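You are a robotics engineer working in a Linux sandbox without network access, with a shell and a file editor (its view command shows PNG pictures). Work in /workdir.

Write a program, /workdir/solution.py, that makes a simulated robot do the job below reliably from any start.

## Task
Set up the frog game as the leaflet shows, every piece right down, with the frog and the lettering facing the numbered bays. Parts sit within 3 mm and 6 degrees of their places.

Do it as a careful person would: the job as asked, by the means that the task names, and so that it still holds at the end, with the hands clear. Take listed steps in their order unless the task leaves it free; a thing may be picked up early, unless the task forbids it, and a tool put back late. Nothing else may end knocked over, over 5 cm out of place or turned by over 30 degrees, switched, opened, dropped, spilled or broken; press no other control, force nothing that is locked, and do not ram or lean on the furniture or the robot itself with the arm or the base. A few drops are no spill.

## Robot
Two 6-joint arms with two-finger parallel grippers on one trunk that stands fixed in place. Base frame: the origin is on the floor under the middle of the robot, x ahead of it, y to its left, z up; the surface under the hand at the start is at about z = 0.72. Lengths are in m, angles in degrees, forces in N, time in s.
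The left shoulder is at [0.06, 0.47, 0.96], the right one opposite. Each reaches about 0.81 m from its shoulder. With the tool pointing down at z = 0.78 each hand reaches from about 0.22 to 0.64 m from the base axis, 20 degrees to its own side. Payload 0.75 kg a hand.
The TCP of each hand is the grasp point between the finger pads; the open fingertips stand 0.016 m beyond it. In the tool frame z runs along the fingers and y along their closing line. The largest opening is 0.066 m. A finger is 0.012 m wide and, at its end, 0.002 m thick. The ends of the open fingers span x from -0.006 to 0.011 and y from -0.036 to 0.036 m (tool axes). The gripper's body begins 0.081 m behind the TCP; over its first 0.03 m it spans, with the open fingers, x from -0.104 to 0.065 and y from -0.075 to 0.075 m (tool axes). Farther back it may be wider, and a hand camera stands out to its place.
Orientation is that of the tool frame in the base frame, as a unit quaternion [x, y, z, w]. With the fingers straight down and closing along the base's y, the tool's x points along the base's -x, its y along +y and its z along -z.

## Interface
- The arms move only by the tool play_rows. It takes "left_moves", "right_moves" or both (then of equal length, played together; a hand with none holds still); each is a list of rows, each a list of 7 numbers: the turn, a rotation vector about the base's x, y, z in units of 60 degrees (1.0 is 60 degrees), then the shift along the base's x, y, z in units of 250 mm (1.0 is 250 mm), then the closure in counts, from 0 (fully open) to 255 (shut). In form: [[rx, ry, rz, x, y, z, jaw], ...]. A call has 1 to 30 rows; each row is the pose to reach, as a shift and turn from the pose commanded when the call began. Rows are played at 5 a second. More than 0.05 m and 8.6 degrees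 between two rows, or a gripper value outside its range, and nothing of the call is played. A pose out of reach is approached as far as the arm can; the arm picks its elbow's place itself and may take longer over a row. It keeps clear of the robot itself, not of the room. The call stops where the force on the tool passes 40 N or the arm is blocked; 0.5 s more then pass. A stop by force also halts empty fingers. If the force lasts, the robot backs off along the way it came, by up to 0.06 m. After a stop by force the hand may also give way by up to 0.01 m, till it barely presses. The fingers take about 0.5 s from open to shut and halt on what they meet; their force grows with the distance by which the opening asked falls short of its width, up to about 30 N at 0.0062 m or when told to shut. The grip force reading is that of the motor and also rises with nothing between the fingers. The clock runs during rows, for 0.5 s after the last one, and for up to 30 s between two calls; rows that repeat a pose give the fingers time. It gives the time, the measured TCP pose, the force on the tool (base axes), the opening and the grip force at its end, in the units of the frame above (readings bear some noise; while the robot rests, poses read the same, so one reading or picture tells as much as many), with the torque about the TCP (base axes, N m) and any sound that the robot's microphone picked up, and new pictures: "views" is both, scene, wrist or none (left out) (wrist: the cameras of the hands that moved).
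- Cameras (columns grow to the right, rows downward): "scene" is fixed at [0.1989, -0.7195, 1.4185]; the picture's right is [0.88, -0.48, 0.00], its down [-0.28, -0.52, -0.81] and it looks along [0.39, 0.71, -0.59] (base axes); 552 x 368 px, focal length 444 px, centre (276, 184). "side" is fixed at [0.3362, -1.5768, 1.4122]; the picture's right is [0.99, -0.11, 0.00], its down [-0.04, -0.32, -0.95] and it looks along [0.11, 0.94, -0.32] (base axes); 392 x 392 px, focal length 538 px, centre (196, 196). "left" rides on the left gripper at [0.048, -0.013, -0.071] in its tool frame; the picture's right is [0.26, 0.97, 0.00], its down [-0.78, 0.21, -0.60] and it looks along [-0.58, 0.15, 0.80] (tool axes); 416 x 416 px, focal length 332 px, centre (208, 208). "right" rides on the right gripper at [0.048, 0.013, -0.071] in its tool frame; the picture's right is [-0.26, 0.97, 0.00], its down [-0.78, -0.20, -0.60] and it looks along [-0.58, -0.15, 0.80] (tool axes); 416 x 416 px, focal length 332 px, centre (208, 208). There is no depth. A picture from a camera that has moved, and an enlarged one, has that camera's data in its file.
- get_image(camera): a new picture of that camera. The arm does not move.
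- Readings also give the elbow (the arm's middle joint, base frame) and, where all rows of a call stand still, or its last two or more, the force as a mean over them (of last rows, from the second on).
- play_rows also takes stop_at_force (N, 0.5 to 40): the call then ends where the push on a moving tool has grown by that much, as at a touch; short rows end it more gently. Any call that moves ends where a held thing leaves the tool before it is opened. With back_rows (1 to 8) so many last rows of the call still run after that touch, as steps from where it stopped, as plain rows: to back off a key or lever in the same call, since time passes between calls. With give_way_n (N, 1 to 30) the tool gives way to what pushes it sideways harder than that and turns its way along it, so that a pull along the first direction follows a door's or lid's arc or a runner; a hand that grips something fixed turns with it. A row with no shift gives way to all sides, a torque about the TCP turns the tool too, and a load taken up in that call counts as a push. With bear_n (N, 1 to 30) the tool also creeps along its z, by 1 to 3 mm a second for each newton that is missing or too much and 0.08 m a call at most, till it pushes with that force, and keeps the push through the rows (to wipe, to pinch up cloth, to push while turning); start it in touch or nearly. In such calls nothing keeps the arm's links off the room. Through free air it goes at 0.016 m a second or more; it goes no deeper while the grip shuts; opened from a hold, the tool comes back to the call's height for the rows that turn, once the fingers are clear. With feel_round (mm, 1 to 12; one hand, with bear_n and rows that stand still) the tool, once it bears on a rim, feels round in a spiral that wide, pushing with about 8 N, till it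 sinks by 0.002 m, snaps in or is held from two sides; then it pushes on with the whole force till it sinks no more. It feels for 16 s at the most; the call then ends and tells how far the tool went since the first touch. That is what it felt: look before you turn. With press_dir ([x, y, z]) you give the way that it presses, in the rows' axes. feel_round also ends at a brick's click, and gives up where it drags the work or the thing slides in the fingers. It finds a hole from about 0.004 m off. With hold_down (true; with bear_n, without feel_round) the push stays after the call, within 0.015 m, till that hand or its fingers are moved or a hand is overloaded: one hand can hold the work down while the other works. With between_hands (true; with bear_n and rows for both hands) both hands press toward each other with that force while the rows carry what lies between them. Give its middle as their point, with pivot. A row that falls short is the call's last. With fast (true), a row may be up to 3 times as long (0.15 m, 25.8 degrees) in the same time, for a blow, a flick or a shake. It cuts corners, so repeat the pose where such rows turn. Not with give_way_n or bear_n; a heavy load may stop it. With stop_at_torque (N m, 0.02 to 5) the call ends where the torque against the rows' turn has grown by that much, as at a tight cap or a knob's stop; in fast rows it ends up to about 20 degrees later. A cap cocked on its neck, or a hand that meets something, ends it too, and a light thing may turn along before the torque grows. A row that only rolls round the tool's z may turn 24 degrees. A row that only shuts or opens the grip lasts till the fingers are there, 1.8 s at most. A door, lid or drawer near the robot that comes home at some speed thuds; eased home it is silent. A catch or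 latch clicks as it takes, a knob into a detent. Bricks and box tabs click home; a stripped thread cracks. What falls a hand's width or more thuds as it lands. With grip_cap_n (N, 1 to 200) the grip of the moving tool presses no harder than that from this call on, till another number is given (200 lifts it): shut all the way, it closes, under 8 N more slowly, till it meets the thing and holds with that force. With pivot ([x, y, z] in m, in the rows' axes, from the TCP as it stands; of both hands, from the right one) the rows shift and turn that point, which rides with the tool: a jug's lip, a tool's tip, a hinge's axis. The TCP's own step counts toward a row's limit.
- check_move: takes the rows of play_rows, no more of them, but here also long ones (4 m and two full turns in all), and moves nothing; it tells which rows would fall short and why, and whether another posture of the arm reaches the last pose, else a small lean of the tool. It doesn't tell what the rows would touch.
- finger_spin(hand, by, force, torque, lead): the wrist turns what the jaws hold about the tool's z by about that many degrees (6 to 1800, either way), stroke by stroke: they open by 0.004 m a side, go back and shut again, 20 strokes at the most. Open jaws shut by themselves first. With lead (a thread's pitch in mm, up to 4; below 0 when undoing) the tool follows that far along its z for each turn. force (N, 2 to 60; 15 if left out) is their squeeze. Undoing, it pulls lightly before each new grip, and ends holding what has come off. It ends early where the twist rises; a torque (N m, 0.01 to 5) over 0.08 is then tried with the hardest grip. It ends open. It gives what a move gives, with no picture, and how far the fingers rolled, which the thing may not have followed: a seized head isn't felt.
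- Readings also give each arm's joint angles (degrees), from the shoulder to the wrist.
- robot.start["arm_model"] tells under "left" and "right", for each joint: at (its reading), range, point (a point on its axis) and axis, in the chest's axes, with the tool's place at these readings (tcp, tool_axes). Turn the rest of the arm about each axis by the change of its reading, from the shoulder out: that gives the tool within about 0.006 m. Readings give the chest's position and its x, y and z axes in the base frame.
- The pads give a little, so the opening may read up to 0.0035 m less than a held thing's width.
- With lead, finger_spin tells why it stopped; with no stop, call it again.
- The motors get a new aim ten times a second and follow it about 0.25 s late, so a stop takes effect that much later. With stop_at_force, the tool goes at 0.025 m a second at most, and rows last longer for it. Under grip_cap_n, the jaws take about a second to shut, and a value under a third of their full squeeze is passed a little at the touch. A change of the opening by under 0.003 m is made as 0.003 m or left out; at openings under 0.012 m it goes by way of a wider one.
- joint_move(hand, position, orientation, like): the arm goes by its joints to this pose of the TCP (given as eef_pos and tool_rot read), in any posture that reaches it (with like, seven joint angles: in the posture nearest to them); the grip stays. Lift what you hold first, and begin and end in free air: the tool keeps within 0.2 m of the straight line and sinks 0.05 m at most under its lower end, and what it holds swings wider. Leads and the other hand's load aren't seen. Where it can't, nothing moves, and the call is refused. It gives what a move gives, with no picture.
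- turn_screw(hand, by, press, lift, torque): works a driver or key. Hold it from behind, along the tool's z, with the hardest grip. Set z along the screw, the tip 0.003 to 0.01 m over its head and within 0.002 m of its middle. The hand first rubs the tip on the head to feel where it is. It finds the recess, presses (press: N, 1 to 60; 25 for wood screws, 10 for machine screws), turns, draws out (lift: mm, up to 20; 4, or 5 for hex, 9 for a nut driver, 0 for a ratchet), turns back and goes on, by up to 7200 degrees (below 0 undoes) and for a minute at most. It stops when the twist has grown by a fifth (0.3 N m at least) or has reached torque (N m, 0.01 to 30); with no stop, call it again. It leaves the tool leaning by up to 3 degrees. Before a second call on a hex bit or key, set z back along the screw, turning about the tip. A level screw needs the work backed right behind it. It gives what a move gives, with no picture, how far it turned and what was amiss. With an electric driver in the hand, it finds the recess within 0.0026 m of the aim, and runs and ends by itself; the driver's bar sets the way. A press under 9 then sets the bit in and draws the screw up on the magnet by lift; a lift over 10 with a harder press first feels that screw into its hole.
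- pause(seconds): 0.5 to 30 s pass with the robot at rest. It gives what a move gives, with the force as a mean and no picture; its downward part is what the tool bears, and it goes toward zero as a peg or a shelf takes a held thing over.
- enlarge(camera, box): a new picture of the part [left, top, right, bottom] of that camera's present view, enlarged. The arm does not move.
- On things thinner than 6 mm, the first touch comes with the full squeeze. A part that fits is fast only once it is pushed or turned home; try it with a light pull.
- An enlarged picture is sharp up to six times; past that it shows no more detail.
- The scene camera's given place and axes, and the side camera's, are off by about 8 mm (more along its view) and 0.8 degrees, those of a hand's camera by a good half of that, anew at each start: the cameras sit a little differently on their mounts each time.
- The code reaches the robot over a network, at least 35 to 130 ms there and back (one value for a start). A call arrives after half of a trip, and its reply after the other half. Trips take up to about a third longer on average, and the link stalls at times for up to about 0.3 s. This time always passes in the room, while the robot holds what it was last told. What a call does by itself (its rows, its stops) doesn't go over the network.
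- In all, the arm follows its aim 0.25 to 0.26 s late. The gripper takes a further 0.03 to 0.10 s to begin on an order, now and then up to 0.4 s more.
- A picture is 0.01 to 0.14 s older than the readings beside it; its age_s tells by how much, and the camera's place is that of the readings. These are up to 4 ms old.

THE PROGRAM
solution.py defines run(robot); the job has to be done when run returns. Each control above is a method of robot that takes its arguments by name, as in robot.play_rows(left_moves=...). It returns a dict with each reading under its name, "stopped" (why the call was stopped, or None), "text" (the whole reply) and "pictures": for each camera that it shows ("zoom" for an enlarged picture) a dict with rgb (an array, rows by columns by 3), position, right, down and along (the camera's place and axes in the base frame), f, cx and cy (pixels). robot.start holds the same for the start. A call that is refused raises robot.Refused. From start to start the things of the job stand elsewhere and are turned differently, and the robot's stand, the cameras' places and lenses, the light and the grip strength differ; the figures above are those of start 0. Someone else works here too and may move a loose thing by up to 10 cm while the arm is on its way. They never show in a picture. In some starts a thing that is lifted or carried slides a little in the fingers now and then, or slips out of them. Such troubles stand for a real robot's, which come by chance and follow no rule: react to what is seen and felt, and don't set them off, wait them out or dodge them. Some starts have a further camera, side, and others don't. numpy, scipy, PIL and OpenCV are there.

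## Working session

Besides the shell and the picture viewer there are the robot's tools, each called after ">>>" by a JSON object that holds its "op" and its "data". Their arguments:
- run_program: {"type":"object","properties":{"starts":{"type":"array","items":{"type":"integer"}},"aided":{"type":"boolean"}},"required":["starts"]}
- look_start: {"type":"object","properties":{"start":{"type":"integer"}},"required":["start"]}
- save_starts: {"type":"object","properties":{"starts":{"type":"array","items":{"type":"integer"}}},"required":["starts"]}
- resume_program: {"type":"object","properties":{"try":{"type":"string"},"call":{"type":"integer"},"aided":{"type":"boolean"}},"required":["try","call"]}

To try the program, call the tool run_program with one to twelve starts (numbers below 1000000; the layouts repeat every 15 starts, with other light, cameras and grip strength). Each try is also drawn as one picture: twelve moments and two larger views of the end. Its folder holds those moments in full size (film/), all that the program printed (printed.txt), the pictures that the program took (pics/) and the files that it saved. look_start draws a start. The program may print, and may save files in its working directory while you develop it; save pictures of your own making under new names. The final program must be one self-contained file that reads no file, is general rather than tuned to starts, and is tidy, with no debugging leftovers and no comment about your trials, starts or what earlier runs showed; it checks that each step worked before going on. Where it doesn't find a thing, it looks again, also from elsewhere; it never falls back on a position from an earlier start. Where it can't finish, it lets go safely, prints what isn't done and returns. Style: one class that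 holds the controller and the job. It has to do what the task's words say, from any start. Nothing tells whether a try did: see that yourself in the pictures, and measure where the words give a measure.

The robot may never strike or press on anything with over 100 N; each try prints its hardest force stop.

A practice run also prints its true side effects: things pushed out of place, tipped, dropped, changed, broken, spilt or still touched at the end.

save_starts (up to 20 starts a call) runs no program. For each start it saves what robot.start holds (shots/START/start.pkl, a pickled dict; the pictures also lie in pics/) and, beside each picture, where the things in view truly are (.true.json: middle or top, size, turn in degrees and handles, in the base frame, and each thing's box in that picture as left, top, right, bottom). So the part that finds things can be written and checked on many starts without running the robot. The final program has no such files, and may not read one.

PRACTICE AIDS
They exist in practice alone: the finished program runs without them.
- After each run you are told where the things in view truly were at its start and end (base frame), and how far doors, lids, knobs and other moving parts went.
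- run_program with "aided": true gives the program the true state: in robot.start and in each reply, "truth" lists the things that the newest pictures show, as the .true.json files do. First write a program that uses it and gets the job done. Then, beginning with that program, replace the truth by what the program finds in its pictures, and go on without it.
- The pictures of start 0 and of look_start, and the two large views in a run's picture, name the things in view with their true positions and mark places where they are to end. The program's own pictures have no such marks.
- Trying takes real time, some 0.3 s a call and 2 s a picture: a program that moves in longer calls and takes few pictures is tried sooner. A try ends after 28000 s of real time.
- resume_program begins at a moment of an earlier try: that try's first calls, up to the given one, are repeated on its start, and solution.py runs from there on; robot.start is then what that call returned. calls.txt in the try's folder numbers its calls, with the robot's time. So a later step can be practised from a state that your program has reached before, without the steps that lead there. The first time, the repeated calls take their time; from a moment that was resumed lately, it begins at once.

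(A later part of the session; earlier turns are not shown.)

View /workdir/tmp/a.png

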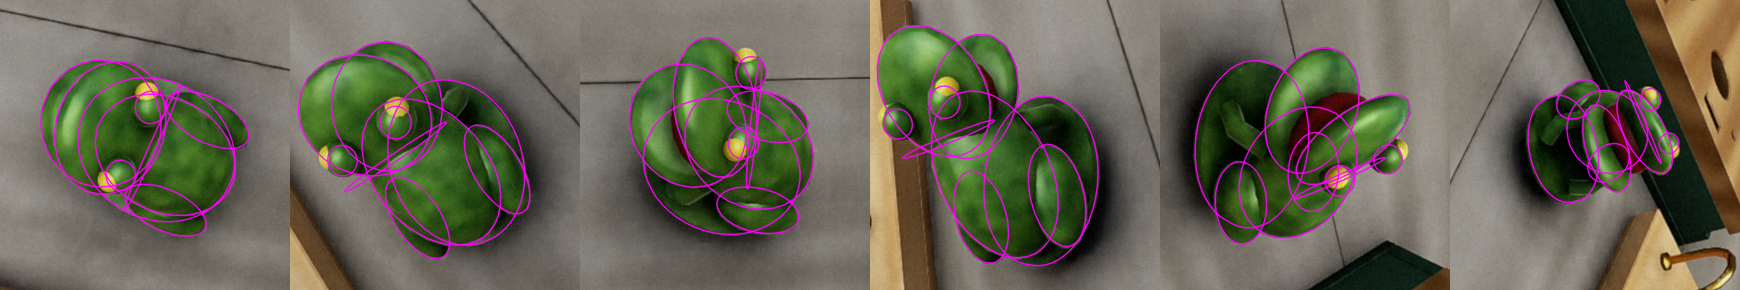

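```bash
cd /workdir && ls && ls dev tmp runs shots && cat dev/kin.py
```

```text
dev
mont.py
pics
runs
shots
solution.py
start0
tmp
dev:
cal.py
e2.py
e3.py
e4.py
e5.py
fitfrog.py
kin.py
p1.py
p2.py
p3.py
p4.py
p5.py
p6.py
p7.py
p8.py
show.py

runs:
002_start0
004_start0
005_start1
005_start11
005_start4
006_start1
006_start4
007_start4
008_start1
008_start7

shots:
0
1
10
11
12
13
14
15
16
17
18
19
2
20
21
22
23
24
25
26
27
28
29
3
30
39
4
45
5
54
6
69
7
8
9

tmp:
a.png
rect.py
tr1.pkl
tr11.pkl
tr4.pkl
views.pkl
import pickle, numpy as np
from scipy.spatial.transform import Rotation as Rot
SH={'left':np.array([.06,.47,.96]),'right':np.array([.06,-.47,.96])}
L1,L2,L3,OFF=.3059,.3,.2,np.radians(11.24)
def rz(a): return Rot.from_euler('z',a,degrees=True).as_matrix()
def ry(a): return Rot.from_euler('y',a,degrees=True).as_matrix()
def rx(a): return Rot.from_euler('x',a,degrees=True).as_matrix()
def pose(R=np.eye(3),p=(0,0,0)):
    T=np.eye(4);T[:3,:3]=R;T[:3,3]=p;return T
def fk(h,q):
    s=1 if h=='right' else -1
    A=rz(s*q[0]);e=SH[h]+A@ry(q[1]+np.degrees(OFF))[:,2]*L1
    B=A@ry(q[1]+q[2]);w=e+B[:,2]*L2
    R=B@rz(s*q[3])@ry(q[4])@rz(s*q[5])
    return pose(R,w+R[:,2]*L3)
def ik(h,T):
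    s=1 if h=='right' else -1
    w=T[:3,3]-T[:3,2]*L3-SH[h];d=np.linalg.norm(w)
    if d>L1+L2-.004: return None
    q1=np.degrees(np.arctan2(w[1],w[0]))
    up=np.arccos(w[2]/d)-np.arccos((L1**2+d*d-L2**2)/(2*L1*d))
    bend=np.pi-np.arccos((L1**2+L2**2-d*d)/(2*L1*L2))
    q2=np.degrees(up-OFF);q3=np.degrees(bend+OFF)
    M=(rz(q1)@ry(q2+q3)).T@T[:3,:3]
    q=np.array([s*q1,q2,q3,s*np.degrees(np.arctan2(M[1,2],M[0,2])),np.degrees(np.arccos(M[2,2])),s*np.degrees(np.arctan2(M[2,1],-M[2,0]))])
    if abs(q[3])>120 or not 15<q[4]<122 or abs(q[5])>170 or q[1]>68 or q[2]>170: return None
    return q
def tool(yaw,pitch): return rz(yaw)@ry(180-pitch)
class Ex:
    def __init__(s,robot):
        s.robot=robot;s.log=[robot.start];s.r=robot.start;s.jaw={'left':0,'right':0};s.truth={}
        s.keep(robot.start,'start');s.log.pop(0)
    def keep(s,r,tag):
        r['tag']=tag;s.log.append(r)
        if 'left_eef_pos' in r: s.r=r
        return r
    def T(s,h): return pose(Rot.from_quat(s.r[h+'_tool_rot']).as_matrix(),s.r[h+'_eef_pos'])
    def jm(s,h,T):
        q=ik(h,T)
        try: r=s.robot.joint_move(hand=h,position=list(T[:3,3]),orientation=list(Rot.from_matrix(T[:3,:3]).as_quat()),like=list(np.insert(q,2,0)))
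        except s.robot.Refused as e: print('refused',e);return None
        r['cmd']=(h,T);s.keep(r,'jm')
        if r['stopped']:print(r['stopped'])
        return r
    def shift(s,h,d,jaw=None,n=None,hold=1,rv=(0,0,0),**k):
        if jaw is not None:s.jaw[h]=jaw
        d=np.array(d,float);rv=np.array(rv,float);n=n or int(max(np.linalg.norm(d)/.015,np.linalg.norm(rv)/6))+1
        r=s.robot.play_rows(**{h+'_moves':[list(rv/60*min(i,n)/n)+list(d*4*min(i,n)/n)+[s.jaw[h]] for i in range(1,n+hold+1)]},**k)
        r['shift']=(h,d)
        return s.keep(r,'shift')
    def pic(s,c,tag=''): return s.keep(s.robot.get_image(camera=c),tag)
    def zoom(s,c,p,z,tag='',cam=None):
        P=cam or s.robot.start['pictures'][c];d=np.array(p)-P['position'];H,W=P['rgb'].shape[:2]
        u=P['cx']+P['f']*d@P['right']/(d@P['along']);v=P['cy']+P['f']*d@P['down']/(d@P['along'])
        w,h=W/z/2,H/z/2;u=np.clip(u,w,W-w);v=np.clip(v,h,H-h)
        return s.keep(s.robot.enlarge(camera=c,box=[u-w,v-h,u+w,v+h]),tag)
    def save(s): pickle.dump(s.log,open('log.pkl','wb'))
```

View /workdir/start0/pics/000_scene.png

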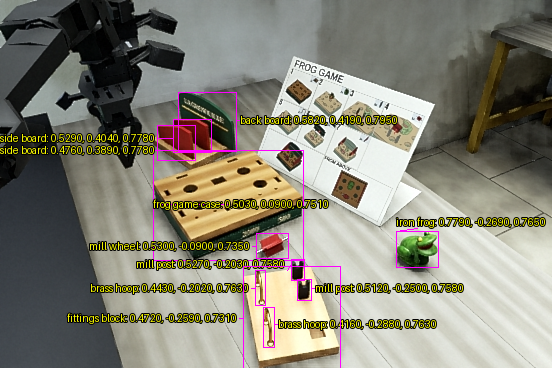

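```bash
cd /workdir && cat dev/show.py dev/p1.py dev/p3.py dev/cal.py && cat mont.py
```

```text
import sys,pickle,cv2,numpy as np
def mont(ims,cols,out='tmp/a.png',sc=1,labels=None):
    ims=[cv2.resize(i,None,fx=sc,fy=sc,interpolation=cv2.INTER_CUBIC if sc>1 else cv2.INTER_AREA) for i in ims]
    h=max(i.shape[0] for i in ims); w=max(i.shape[1] for i in ims);cols=min(cols,len(ims))
    M=np.zeros((-(-len(ims)//cols)*h,cols*w,3),np.uint8)
    for k,i in enumerate(ims):
        r,c=divmod(k,cols); M[r*h:r*h+i.shape[0],c*w:c*w+i.shape[1]]=i[...,::-1]
        if labels: cv2.putText(M,str(labels[k]),(c*w+3,r*h+12),0,0.45,(0,0,0),3);cv2.putText(M,str(labels[k]),(c*w+3,r*h+12),0,0.45,(0,255,255),1)
    cv2.imwrite(out,M)
if __name__=='__main__':
    L=pickle.load(open(sys.argv[1]+'/log.pkl','rb'));tags=sys.argv[2].split(',')
    I=[i for i,r in enumerate(L) if (r['tag'] in tags or str(i) in tags) and r['pictures']]
    mont([list(L[i]['pictures'].values())[0]['rgb'] for i in I],int(sys.argv[3]),sc=float(sys.argv[4]),labels=I)
import sys;sys.path.insert(0,'dev')
from kin import *
import cv2
from scipy.optimize import least_squares
from scipy.ndimage import map_coordinates
# name: x,y,hx,hy (hy None= round)
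G=dict(back=[70,103,14.4,4.9],s1=[125,58.7,4.9,12.4],s2=[125,-31.3,4.9,12.4],r1=[72,45,17],r2=[80,-25,17],r3=[0,-70,18],frog=[0,40,16.4,12.4],h1=[102,-62,3.4],h2=[58,-62,3.4],post=[31,-70,4.4,7.4])
CH=1.2
def samples(G):
    P=[];N=[];K=[]
    for k,g in G.items():
        for s in ([1,-1] if k not in('r3','frog') else [1]):
            c=np.array([s*g[0],g[1]])
            if len(g)==3:
                n=32 if k[0]=='r' else 10;a=np.arange(n)*2*np.pi/n;nn=np.c_[np.cos(a),np.sin(a)];P+=list(c+nn*g[2]);N+=list(nn);K+=[k]*n
            else:
                for ax in(0,1):
                    for sg in(1,-1):
                        for t in np.linspace(-.65,.65,5):
                            n=np.zeros(2);n[ax]=sg;p=c+n*g[2+ax];p[1-ax]+=t*g[3-ax];P.append(p);N.append(n);K.append(k)
    return np.c_[np.array(P),np.zeros(len(P))]/1000,np.c_[np.array(N),np.zeros(len(N))]
def edges(G,T,ch=CH):
    P,N=samples(G);v=T[:3,3]-P
    outer=(v*N).sum(1)>v[:,2]
    return np.where(outer[:,None],P+N*ch/1000,P-[0,0,ch/1000]),N
def proj(pic,T,P):
    c=(P-T[:3,3])@T[:3,:3];return c[:,:2]/c[:,2:]*pic['f']+[pic['cx']-.5,pic['cy']-.5]
def camT(p): 
    return pose(Rot.from_matrix(np.c_[p['right'],p['down'],p['along']]).as_matrix(),p['position'])
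def ex(x): return pose(Rot.from_rotvec(x[:3]).as_matrix(),x[3:6])
def lg(T): return np.r_[Rot.from_matrix(T[:3,:3]).as_rotvec(),T[:3,3]]
def normals(pic,T,P,N):
    u=proj(pic,T,P);t=proj(pic,T,P+np.cross([0,0,1],N)*1e-4)-u;n=np.c_[t[:,1],-t[:,0]];n/=np.linalg.norm(n,axis=1)[:,None]
    n*=np.sign((n*(proj(pic,T,P+N*1e-4)-u)).sum(1))[:,None];return u,n
def track(pic,T,rng=60):
    g=pic['rgb'][...,:2].astype('f4').mean(2);H,W=g.shape
    b=cv2.GaussianBlur(g,(0,0),3);gx=cv2.Sobel(b,-1,1,0)/8;gy=cv2.Sobel(b,-1,0,1)/8
    best=(-1,)
    for roll in(-6,-3,0,3,6) if rng<100 else [0]:
        T1=T@pose(rz(roll));P,N=edges(G,T1);u,n=normals(pic,T1,P,N)
        d=np.mgrid[-rng:rng+1:3,-rng:rng+1:3].reshape(2,-1).T
        q=(u[None]+d[:,None]).astype('f4')
        s=np.clip(cv2.remap(gx,q,None,0)*n[:,0]+cv2.remap(gy,q,None,0)*n[:,1],-12,12).sum(1);i=s.argmax()
        if s[i]>best[0]:best=(s[i],T1@ex([d[i,1]/pic['f'],-d[i,0]/pic['f'],0,0,0,0]))
    T=best[1];b=cv2.GaussianBlur(g,(0,0),.7)
    for R in(10,7,5,3,2,2):
        P,N=edges(G,T);u,n=normals(pic,T,P,N);s=np.arange(-R-1,R+1.01,.5)
        q=u[:,None]+n[:,None]*s[None,:,None]
        pr=map_coordinates(b,[q[...,1],q[...,0]],order=3 if R<3 else 1,mode='nearest');d=pr[:,2:]-pr[:,:-2]
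        i=d[:,1:-1].argmax(1)+1;k=np.arange(len(i));a,m,c=d[k,i-1],d[k,i],d[k,i+1]
        ok=(m>12)&(m>=a)&(m>=c)&(u[:,0]>4)&(u[:,0]<W-4)&(u[:,1]>4)&(u[:,1]<H-4)
        z=u+n*(s[i+1]+.25*(a-c)/np.minimum(a-2*m+c,-1e-6))[:,None]
        r=least_squares(lambda x:((proj(pic,T@ex(x),P)-z)*n).sum(1)[ok],np.zeros(6),loss='cauchy',f_scale=R/5,x_scale=1e-3);T=T@ex(r.x)
    ok[ok]=abs(r.fun)<1.5
    return dict(T=T,z=z,n=n,ok=ok,rms=np.median(abs(r.fun)),pic={k:v for k,v in pic.items() if k!='rgb'})
if __name__=='__main__':
  for s in(4,1,11):
    L=pickle.load(open(f'runs/005_start{s}/log.pkl','rb'));out=[]
    c=[t for t in L[0]['truth'] if 'case' in t['name']][0];C=pose(rz(c['yaw']),c['centre'][:2]+[.782])
    for r in L:
        if 'left_eef_pos' in r: last=r
        if r['tag'] in('view','shift','tile','case'):
            h,p=list(r['pictures'].items())[0]
            o=track(p,np.linalg.inv(C)@camT(p),60 if h!='zoom' else 120);o.update(h=h,tag=r['tag'],C=C,r={k:v for k,v in last.items() if k not in('pictures','truth','text')});out.append(o)
    print(s,[(int(o['ok'].sum()),round(float(o['rms']),2)) for o in out[:20]])
    pickle.dump(out,open(f'tmp/tr{s}.pkl','wb'))
from p1 import *
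np.set_printoptions(suppress=True,linewidth=170,precision=2)
U=np.r_[[57.3]*3,[1000]*3]
def chain(h,q):
    s=1 if h=='right' else -1
    A=rz(s*q[0]);e=SH[h]+A@ry(q[1]+np.degrees(OFF))[:,2]*L1
    B=A@ry(q[1]+q[2]);w=e+B[:,2]*L2;D=B@rz(s*q[3]);R=D@ry(q[4])@rz(s*q[5])
    return [s*A[:,2],A[:,1],A[:,1],s*B[:,2],D[:,1],s*R[:,2]],[SH[h],SH[h],e,w,w,w],pose(R,w+R[:,2]*L3)
if __name__=='__main__':
  for s in(4,1,11):
    O=pickle.load(open(f'tmp/tr{s}.pkl','rb'))
    for h in('left','right'):
        V=[o for o in O if o['h']==h and o['tag']=='view']
        for o in V:
            o['q']=np.delete(o['r'][h+'_joint angles'],2);o['cam']=camT(o['pic']);o['ch']=chain(h,o['q'])
        def res(x,m):
            out=[]
            for o in V:
                ax,pt,T=o['ch'];tw=np.zeros(6);c=o['cam']
                ms=[((SH[h]+pt[2])/2,.8,2),((pt[2]+pt[3])/2,.7,3),(pt[3]+T[:3,2]*.09,.7,5)]
                for j in range(6):
                    tq=sum(np.cross(p-pt[j],[0,0,-9.8*mm])@ax[j] for p,mm,k in ms if j<k)
                    d=(x[12+j]+(x[18+j]*tq if m>0 else 0)+(x[24+j]*np.tanh(tq*20) if m>1 else 0))/57.3
                    tw+=d*np.r_[ax[j],np.cross(ax[j],c[:3,3]-pt[j])]
                P=pose(Rot.from_rotvec(tw[:3]).as_matrix()@c[:3,:3],c[:3,3]+tw[3:])@ex(x[:6]/U)
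                M=o['C']@ex(x[6:12]/U)@o['T']
                X=np.linalg.inv(c)@T;P=P@X;M=M@X
                out.append(np.r_[Rot.from_matrix(M[:3,:3]@P[:3,:3].T).as_rotvec(),M[:3,3]-P[:3,3]]*U)
            return np.array(out)
        print(s,h,'raw',res(np.zeros(30),0).mean(0),res(np.zeros(30),0).std(0))
        for m in(0,1,2):
            r=least_squares(lambda x:np.r_[(res(x,m)*[3,3,3,1,1,1]).ravel(),x/np.r_[1,1,1,5,5,5,.01,.01,.5,2,2,.3,[5]*18]],np.zeros(30))
            print('   ',m,res(r.x,m).std(0),'he',r.x[:6],'case',r.x[8:11],'off',r.x[12:18],r.x[19:23] if m else '',r.x[25:29] if m>1 else '')
from p3 import *
def corr(h,q,c,x):
    ax,pt,T=chain(h,q);tw=np.zeros(6)
    for j in range(6): tw+=x[12+j]/57.3*np.r_[ax[j],np.cross(ax[j],c[:3,3]-pt[j])]
    w=np.r_[x[18:20],0]/57.3;tw+=np.r_[w,np.cross(w,c[:3,3]-SH[h])+x[20:23]/1000]
    return pose(Rot.from_rotvec(tw[:3]).as_matrix()@c[:3,:3],c[:3,3]+tw[3:])@ex(x[:6]/U)
out=[]
for s in(4,1):
    O=pickle.load(open(f'tmp/tr{s}.pkl','rb'));X={}
    for h in SH:
        V=[o for o in O if o['h']==h and o['tag']=='view']
        def res(x):
            K=pose(p=[0,0,.2])
            return np.ravel([lg(np.linalg.inv(corr(h,np.delete(o['r'][h+'_joint angles'],2),camT(o['pic']),x)@K)@o['C']@ex(x[6:12]/U)@o['T']@K)*U*[3,3,3,1,1,1] for o in V])
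        sd=np.r_[1,1,1,5,5,5,.01,.01,.3,.3,.3,.3,[5]*6,1,1,3,3,3]
        X[h]=least_squares(lambda x:np.r_[res(x),x*.5/sd],np.zeros(23)).x;print(s,h,res(X[h]).std(),X[h])
    L=pickle.load(open(f'runs/006_start{s}/log.pkl','rb'))
    for i,r in enumerate(L):
        if 'left_eef_pos' in r:last=r
        if r['tag'] in('frog','hoop','post','wheel','block_full','rack_full'):
            h='left' if 'rack' in r['tag'] else 'right';p=list(r['pictures'].values())[0]
            t=[t for t in L[0]['truth']+L[-1]['truth']+r['truth'] if {'frog':'iron','block_full':'block','rack_full':'side'}.get(r['tag'],r['tag']) in t['name']][0]
            out.append(dict(s=s,i=i,tag=r['tag'],pic=p,T=np.linalg.inv(pose(rz(t['yaw']),t['centre'][:2]+[.72]))@corr(h,np.delete(last[h+'_joint angles'],2),camT(p),X[h])))
pickle.dump(out,open('tmp/views.pkl','wb'))
import sys, cv2, numpy as np
# usage: mont.py out cols scale files...
out, cols, sc = sys.argv[1], int(sys.argv[2]), float(sys.argv[3])
ims=[cv2.imread(f) for f in sys.argv[4:]]
ims=[cv2.resize(i,None,fx=sc,fy=sc,interpolation=cv2.INTER_CUBIC if sc>1 else cv2.INTER_AREA) for i in ims]
h=max(i.shape[0] for i in ims); w=max(i.shape[1] for i in ims)
rows=(len(ims)+cols-1)//cols
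M=np.zeros((rows*h,cols*w,3),np.uint8)
for k,(i,f) in enumerate(zip(ims,sys.argv[4:])):
    r,c=divmod(k,cols); M[r*h:r*h+i.shape[0],c*w:c*w+i.shape[1]]=i
    t='/'.join(f.replace('/pics','').split('/')[-2:])
    cv2.putText(M,t,(c*w+3,r*h+12),0,0.4,(0,0,0),3);cv2.putText(M,t,(c*w+3,r*h+12),0,0.4,(0,255,255),1)
cv2.imwrite(out,M)
```

```bash
cd /workdir && cat dev/fitfrog.py dev/e4.py; cat shots/0/pics/*scene*.true.json | head -80; ls shots/0 shots/0/pics
```

```text
from p3 import *
from show import mont
V=[v for v in pickle.load(open('tmp/views.pkl','rb')) if v['tag']=='frog']
k=np.arange(400)+.5;z=1-2*k/400;S=np.c_[np.sqrt(1-z*z)*np.cos(k*2.39996),np.sqrt(1-z*z)*np.sin(k*2.39996),z]
a=np.arange(48)*2*np.pi/48
# x,y,z, rx,ry,rz, pitch
E=dict(body=[0,4,31,22,31,21,-40],upper=[0,-22,62,23,21,8,-30],lower=[0,-25,39,23,21,6.5,0],haunch=[20,15,17,8,18,12,0],eye=[13,-16,69,6,6,6,0],mouth=[0,-19,50,18,14,7,-15])
x0=np.r_[np.ravel(list(E.values())),28,34,0,4].astype(float)
def shapes(x):
    out=[]
    for n,e in zip(E,x[:42].reshape(6,7)):
        for s in([1,-1] if E[n][0] else [0]): out.append((S*(e[3:6] if n!='eye' else e[3]))@rx(e[6]).T+e[:3]*[s,1,1])
    out.append(np.vstack([np.c_[x[42]*np.cos(a),x[43]*np.sin(a)+x[44],a*0+z] for z in(0,x[45])]))
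    return [o/1000 for o in out]
def sd(v,sh,T):
    D=[]
    for o in sh:
        h=cv2.convexHull(proj(v['pic'],T,o).astype('f4'),returnPoints=False)[:,0];u=proj(v['pic'],T,o[h]);t=np.roll(u,-1,0)-u;n=np.c_[t[:,1],-t[:,0]];n/=np.linalg.norm(n,axis=1)[:,None]+1e-12
        D.append((v['b']@n.T-(u*n).sum(1)).max(1))
    return np.min(D,0)*np.linalg.norm(T[:3,3]-[0,0,.03])/v['pic']['f']*1000
for v in V:
    v['T']=pose(p=[0,-.006,-.015])@v['T'];im=cv2.GaussianBlur(v['pic']['rgb'].astype('f4'),(0,0),.8);R,G_,B=im.transpose(2,0,1)
    m=((G_>R*1.1+2)&(G_>B*1.3+2))|((R>2.5*G_)&(R>25));m=cv2.morphologyEx(m.astype('u1'),cv2.MORPH_OPEN,np.ones((3,3)))
    c=max(cv2.findContours(m,cv2.RETR_EXTERNAL,cv2.CHAIN_APPROX_NONE)[0],key=cv2.contourArea)[:,0].astype(float)
    t=np.roll(c,-3,0)-np.roll(c,3,0);n=np.c_[-t[:,1],t[:,0]];n/=np.linalg.norm(n,axis=1)[:,None]+1e-9
    s=np.arange(-4,4.1,.25);q=c[:,None]+n[:,None]*s[None,:,None];pr=map_coordinates(B+R-.8*G_,[q[...,1],q[...,0]],order=3);d=pr[:,4:]-pr[:,:-4];i=d.argmax(1)
    ok=(d.max(1)>12)&(i>0)&(i<d.shape[1]-1);v['b']=(c+n*s[i+2][:,None])[ok][::3];v['d']=np.zeros(6)
x=x0.copy();K=pose(p=[0,0,.035]);Ki=np.linalg.inv(K)
Tv=lambda v,d:K@ex(d/U)@Ki@v['T']
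for it,fs in enumerate((2,1,.6,.4,.3,.3)):
    sh=shapes(x)
    mean={s:np.mean([v['d'] for v in V if v['s']==s],0)*[0,0,1,1,0,0] for s in(1,4)}
    for v in V: v['d']=least_squares(lambda d:np.r_[np.arcsinh(sd(v,sh,Tv(v,d))/fs)*.3,(d-mean[v['s']])/[.15,.15,.2,.6,.6,.6]],v['d'],diff_step=None).x
    r=least_squares(lambda x:np.r_[np.concatenate([sd(v,sh_,Tv(v,v['d'])) for sh_ in [shapes(x)] for v in V]),(x-x0)*.03],x,loss='cauchy',f_scale=fs,max_nfev=5);x=r.x
    print(np.median(abs(r.fun)).round(3),np.vstack(shapes(x)).min(0)*1000,np.vstack(shapes(x)).max(0)*1000,[np.mean([v['d'] for v in V if v['s']==s],0) for s in(1,4)])
print(x[:42].reshape(6,7),x[42:])
A=[];b=[]
for v in V:
    R,G_,B=v['pic']['rgb'].astype('f4').transpose(2,0,1);n,l,st,c=cv2.connectedComponentsWithStats(((R>140)&(G_>.7*R)&(R>G_)&(B<.55*R)).astype('u1'));T=Tv(v,v['d'])
    for s in(1,-1):
        u=proj(v['pic'],T,np.array([[s*.015,-.02,.071]]))[0];j=np.linalg.norm(c-u,axis=1).argmin()
        if np.linalg.norm(c[j]-u)<10 and T[:3,3]@[s*.5,-.7,.5]>.13:
            d=T[:3,:3]@np.r_[(c[j]+.5-[v['pic']['cx'],v['pic']['cy']])/v['pic']['f'],1];d/=np.linalg.norm(d);M=np.eye(3)-np.outer(d,d);A.append(M*[s,1,1]);b.append(M@T[:3,3]);print(round(np.sqrt(st[j,4]/np.pi)*np.linalg.norm(T[:3,3]-[0,0,.07])/v['pic']['f']*1000,1),end=' ')
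print(np.linalg.lstsq(np.vstack(A),np.hstack(b),rcond=None)[0]*1000)
ims=[]
for v in V[17::4]:
    im=v['pic']['rgb'].copy()
    for o in shapes(x):cv2.polylines(im,[(cv2.convexHull(proj(v['pic'],Tv(v,v['d']),o).astype('f4'))*8).astype(int)],1,(255,0,255),1,cv2.LINE_AA,3)
    ims.append(im[70:360,70:360])
mont(ims,6)
OFFS={4:{'left':[-.2,.38,-.78,-.74,1.84,1.22],'right':[-.47,-.07,.3,.89,.17,-1.17]}}
BIAS=np.array([0,-1.15,-.45,0,0,0]);BAND=np.array([.13,.62,.38,.22,.2,.22])
def camT(p): return pose(Rot.from_matrix(np.c_[p['right'],p['down'],p['along']]).as_matrix(),p['position'])
def run(robot):
    x=Ex(robot)
    try: go(x,robot)
    finally: x.save()
def go(x,robot):
    tr=robot.start['truth'];get=lambda n,i=0:[t for t in tr if n in t['name']][i]
    off=OFFS[4];cmd={};dr={}
    X={h:np.linalg.inv(x.T(h))@camT(robot.start['pictures'][h]) for h in SH}
    park={h:fk(h,[-60,-30,105,0,90,0]) for h in SH}
    for h in SH: x.jm(h,park[h])
    Q=lambda h:np.delete(x.r[h+'_joint angles'],2)
    def to(h,T):
        q=ik(h,T)-off[h]+BIAS;dr[h]=np.sign(q-BIAS-Q(h));cmd[h]=q;x.jm(h,fk(h,q))
    def step(h,e,**k):
        e=np.where(abs(e)>.07,e,0);d=np.where(e!=0,np.sign(e),dr[h]);q=cmd[h]+e+(d-dr[h])*BAND*.9
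        A,B=fk(h,cmd[h]),fk(h,q);cmd[h]=q;dr[h]=d
        r=x.shift(h,B[:3,3]-A[:3,3],rv=Rot.from_matrix(B[:3,:3]@A[:3,:3].T).as_rotvec(degrees=True),**k)
        if r['stopped']:print('STOP',r['stopped'])
    def servo(h,T,n=3,say=''):
        o=[]
        for i in range(n):
            step(h,ik(h,T)-off[h]-Q(h));o.append(((fk(h,Q(h)+off[h])-T)[:3,3]*1000).round(1))
        print(say,*o,x.r[h+'_ft_force'],x.r[h+'_finger_gap'],x.r[h+'_finger_force'],x.r.get('sound',''))
    up=lambda z:pose(p=[0,0,z])
    for nm,i,h,tipz,dyaw,gap in(('post',1,'right',.743+.027,90,130),('hoop',1,'right',.743+.047,0,130),('wheel',0,'right',.73,0,60),('iron',0,'right',.763,90,0),('side',1,'left',.80,0,150),('back',0,'left',.835,0,150)):
        t=get(nm,i);best=None
        for flip in(0,180):
            for pitch in(0,10,-10,20,-20,30,-30,45,-45):
                T=pose(tool(t['yaw']+dyaw+flip,pitch),t['centre'][:2]+[tipz])@up(-.016);q=ik(h,up(.06)@T)
                if q is not None and ik(h,T) is not None and q[2]>38:
                    c=abs(pitch)*3+abs(q[5])
                    if best is None or c<best[0]:best=(c,T,pitch)
        if not best:print(nm,'no');continue
        T=best[1];print(nm,best[2])
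        hi=pose(T[:3,:3],[.4,T[1,3],.98])
        to(h,hi);step(h,np.zeros(6),jaw=gap);to(h,up(.06)@T);servo(h,up(.03)@T,2);servo(h,T,3,'at');x.pic(h,nm)
        step(h,np.zeros(6),jaw=255,hold=4);x.pic(h,nm);print(x.r[h+'_finger_gap'],x.r[h+'_finger_force'],x.r[h+'_ft_force'])
        for z in(.004,.008,.012,.02,.06):servo(h,up(z)@T,1,'lift')
        x.pic(h,nm)
        if h=='left':to(h,up(.12)@T)
        to(h,hi)
        for yaw in(0,-90 if h=='left' else 90):
            to(h,pose(tool(yaw,best[2]),[.4,-.25 if h=='right' else .1,.97]));x.pic(h,nm+'air')
            x.zoom('side',x.T(h)[:3,3]-[0,0,.04],6 if h=='right' else 4,'held');print([(a['centre'],a['yaw'],a['tilt']) for a in x.log[-1]['truth'] if nm in a['name'] and a['centre'][2]>.85],x.r[h+'_ft_force'])
        to(h,hi)
        if h=='left':to(h,up(.12)@T)
        to(h,up(.06)@T);servo(h,up(.025)@T,2);servo(h,up(.019)@T,3,'above')
        for z in(.014,.009,.004,0,-.004):servo(h,up(z)@T,1,'down')
        step(h,np.zeros(6),jaw=gap,hold=3);servo(h,up(.06)@T,1);x.pic(h,nm);print([(a['centre'],a['yaw'],a['tilt']) for a in x.log[-1]['truth'] if nm in a['name']])
        to(h,hi)
        if nm=='iron':x.jm(h,park[h])
    t=get('side',1);h='left';T=pose(tool(t['yaw'],0),t['centre'][:2]+[.765+.016])
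    to(h,pose(T[:3,:3],[.4,.4,.98]));to(h,up(.1)@T);servo(h,up(.07)@T,2);servo(h,up(.035)@T,1);servo(h,T,2);step(h,np.zeros(6),jaw=255,hold=4)
    for d in(.02,.04,.06,.08,.06,.04,.02,0):
        servo(h,pose(p=rz(t['yaw'])@[0,-d,0])@T,1,'drag');x.pic('scene','drag');print([(a['centre'],a['yaw'],a['tilt']) for a in x.log[-1]['truth'] if 'rack' in a['name']])
    step(h,np.zeros(6),jaw=150,hold=3);servo(h,up(.05)@T,1);servo(h,up(.1)@T,1)
{"time_s": 0.0, "things": [{"name": "frog game case", "centre": [0.503, 0.09, 0.751], "size": [0.28, 0.24, 0.062], "yaw": 3.0, "tilt": 0, "foot_top_z": [0.72, 0.782], "box": [153, 150, 303, 260]}, {"name": "back board", "centre": [0.582, 0.419, 0.795], "size": [0.259, 0.009, 0.135], "yaw": -75.0, "tilt": 0, "foot_top_z": [0.728, 0.863], "box": [178, 92, 236, 151]}, {"name": "side board", "centre": [0.529, 0.404, 0.778], "size": [0.168, 0.009, 0.1], "yaw": -75.0, "tilt": 0, "foot_top_z": [0.728, 0.828], "box": [173, 119, 211, 152]}, {"name": "side board", "centre": [0.476, 0.389, 0.778], "size": [0.168, 0.009, 0.1], "yaw": -75.0, "tilt": 0, "foot_top_z": [0.728, 0.828], "box": [157, 125, 195, 160]}, {"name": "brass hoop", "centre": [0.443, -0.202, 0.763], "size": [0.056, 0.012, 0.071], "yaw": -108.0, "tilt": 0, "foot_top_z": [0.728, 0.799], "box": [255, 270, 265, 305]}, {"name": "mill post", "centre": [0.527, -0.203, 0.758], "size": [0.008, 0.022, 0.06], "yaw": -108.0, "tilt": 0, "foot_top_z": [0.728, 0.788], "box": [291, 259, 304, 280]}, {"name": "brass hoop", "centre": [0.416, -0.288, 0.763], "size": [0.056, 0.012, 0.071], "yaw": -108.0, "tilt": 0, "foot_top_z": [0.728, 0.799], "box": [263, 307, 274, 347]}, {"name": "mill post", "centre": [0.512, -0.25, 0.758], "size": [0.008, 0.022, 0.06], "yaw": -108.0, "tilt": 0, "foot_top_z": [0.728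, 0.788], "box": [297, 279, 311, 300]}, {"name": "mill wheel", "centre": [0.53, -0.09, 0.735], "size": [0.082, 0.03, 0.03], "yaw": -174.0, "tilt": 0, "foot_top_z": [0.72, 0.75], "box": [256, 233, 288, 258]}, {"name": "iron frog", "centre": [0.779, -0.269, 0.765], "size": [0.056, 0.08, 0.09], "yaw": 12.0, "tilt": 0, "foot_top_z": [0.72, 0.81], "box": [396, 231, 438, 267]}, {"name": "fittings block", "centre": [0.472, -0.259, 0.731], "size": [0.19, 0.14, 0.023], "yaw": -108.0, "tilt": 0, "foot_top_z": [0.72, 0.743], "box": [243, 266, 340, 368]}]}shots/0:
pics
start.pkl

shots/0/pics:
000_left.json
000_left.png
000_left.true.json
000_right.json
000_right.png
000_right.true.json
000_scene.json
000_scene.png
000_scene.true.json
000_side.json
000_side.png
000_side.true.json
```

```bash
cd /workdir && cat > dev/layouts.py <<'E'
import json,glob,pickle
LAY={}
for d in glob.glob('shots/*'):
    s=int(d.split('/')[1]);L=LAY.setdefault(s%15,{})
    for f in glob.glob(d+'/pics/*.true.json'):
        for t in json.load(open(f))['things']:
            L[(t['name'],tuple(t['centre']))]=t
LAY={k:list(v.values()) for k,v in sorted(LAY.items())}
pickle.dump(LAY,open('tmp/layouts.pkl','wb'))
for k,v in LAY.items():
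    print(k,len(v),' | '.join(f"{t['name'].split()[-1] if 'board' not in t['name'] or 'rack' in t['name'] else t['name'][:4]} {t['centre'][0]:.2f},{t['centre'][1]:.2f},{t['yaw']:.0f}" for t in sorted(v,key=lambda t:t['name']) if not any(w in t['name'] for w in('hoop','post'))))
E
python3 dev/layouts.py; python3 mont.py tmp/a.png 4 0.85 shots/{0,1,2,3,4,5,6,7,8,9,10,11,12,13,14,15}/pics/000_scene.png
```

```text
0 14 back 0.58,0.42,-75 | back 0.58,0.42,-75 | rack 0.53,0.40,-75 | block 0.47,-0.26,-108 | case 0.50,0.09,3 | frog 0.78,-0.27,12 | frog 0.78,-0.27,12 | wheel 0.53,-0.09,-174 | side 0.53,0.40,-75 | side 0.48,0.39,-75
1 11 back 0.72,0.31,-79 | block 0.55,-0.34,-100 | case 0.47,-0.04,80 | frog 0.41,-0.28,-14 | wheel 0.70,-0.28,16 | side 0.66,0.29,-79 | side 0.61,0.28,-79
2 16 back 0.59,0.27,-106 | rack 0.54,0.28,-106 | block 0.43,-0.28,-92 | block 0.43,-0.28,-92 | case 0.54,-0.02,-91 | frog 0.57,-0.39,-89 | wheel 0.73,-0.30,77 | side 0.54,0.28,-106 | side 0.49,0.29,-106 | side 0.49,0.30,-106
3 14 back 0.50,0.31,-93 | rack 0.45,0.31,-93 | rack 0.45,0.32,-93 | block 0.48,-0.25,-121 | case 0.55,0.03,6 | frog 0.75,-0.28,-151 | wheel 0.67,-0.16,-85 | side 0.45,0.31,-93 | side 0.39,0.32,-93 | side 0.45,0.32,-93
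4 13 back 0.58,0.39,-97 | rack 0.52,0.40,-97 | block 0.49,-0.19,-98 | case 0.39,0.06,177 | frog 0.57,-0.33,-75 | leaflet 0.80,0.19,-81 | wheel 0.65,-0.21,112 | side 0.52,0.40,-97 | side 0.47,0.40,-97
5 12 back 0.68,0.29,-73 | rack 0.62,0.27,-73 | block 0.44,-0.36,-127 | case 0.37,-0.01,14 | frog 0.65,-0.40,-64 | wheel 0.68,-0.20,-158 | side 0.62,0.27,-73 | side 0.57,0.26,-73
6 13 back 0.72,0.35,-98 | rack 0.67,0.36,-98 | block 0.63,-0.27,-85 | case 0.47,0.08,-169 | frog 0.46,-0.29,-48 | wheel 0.41,-0.14,-91 | side 0.67,0.36,-98 | side 0.61,0.37,-98 | side 0.61,0.37,-98
7 12 back 0.53,0.36,-93 | rack 0.48,0.36,-93 | block 0.49,-0.25,-98 | case 0.55,0.04,-95 | frog 0.28,0.00,97 | wheel 0.67,-0.22,69 | side 0.48,0.36,-93 | side 0.42,0.37,-93
8 10 back 0.55,0.42,-93 | case 0.34,0.10,-107 | frog 0.31,-0.20,175 | wheel 0.54,0.06,-104 | side 0.49,0.43,-93 | side 0.44,0.43,-93
9 14 back 0.65,0.43,-75 | rack 0.59,0.41,-75 | block 0.49,-0.17,-97 | case 0.56,0.10,97 | frog 0.58,-0.34,-101 | wheel 0.71,-0.22,-169 | side 0.59,0.41,-75 | side 0.54,0.40,-75 | side 0.54,0.40,-75
10 11 back 0.65,0.41,-101 | block 0.42,-0.21,-99 | case 0.47,0.12,-172 | frog 0.58,-0.09,31 | wheel 0.60,-0.26,81 | side 0.59,0.42,-101 | side 0.54,0.43,-101
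11 13 back 0.51,0.35,-108 | back 0.51,0.35,-108 | rack 0.46,0.37,-108 | block 0.45,-0.26,-90 | case 0.48,0.02,-91 | frog 0.77,-0.26,-116 | wheel 0.58,-0.24,-82 | side 0.46,0.37,-108 | side 0.40,0.39,-108
12 13 back 0.57,0.37,-109 | rack 0.52,0.39,-109 | rack 0.52,0.39,-109 | case 0.38,0.06,-99 | frog 0.32,-0.17,168 | wheel 0.46,-0.20,-78 | side 0.52,0.39,-109 | side 0.47,0.41,-109 | side 0.52,0.39,-109
13 12 back 0.45,0.25,-102 | rack 0.39,0.26,-102 | block 0.49,-0.37,-91 | case 0.49,-0.06,21 | frog 0.53,-0.43,-91 | wheel 0.71,-0.33,150 | side 0.39,0.26,-102 | side 0.34,0.27,-102
14 17 back 0.48,0.38,-118 | back 0.48,0.38,-118 | rack 0.43,0.40,-118 | block 0.42,-0.22,-95 | case 0.51,0.06,-98 | frog 0.56,-0.37,172 | frog 0.56,-0.37,172 | wheel 0.56,-0.20,-158 | side 0.43,0.40,-118 | side 0.39,0.43,-118 | side 0.43,0.40,-118 | side 0.39,0.43,-118
```

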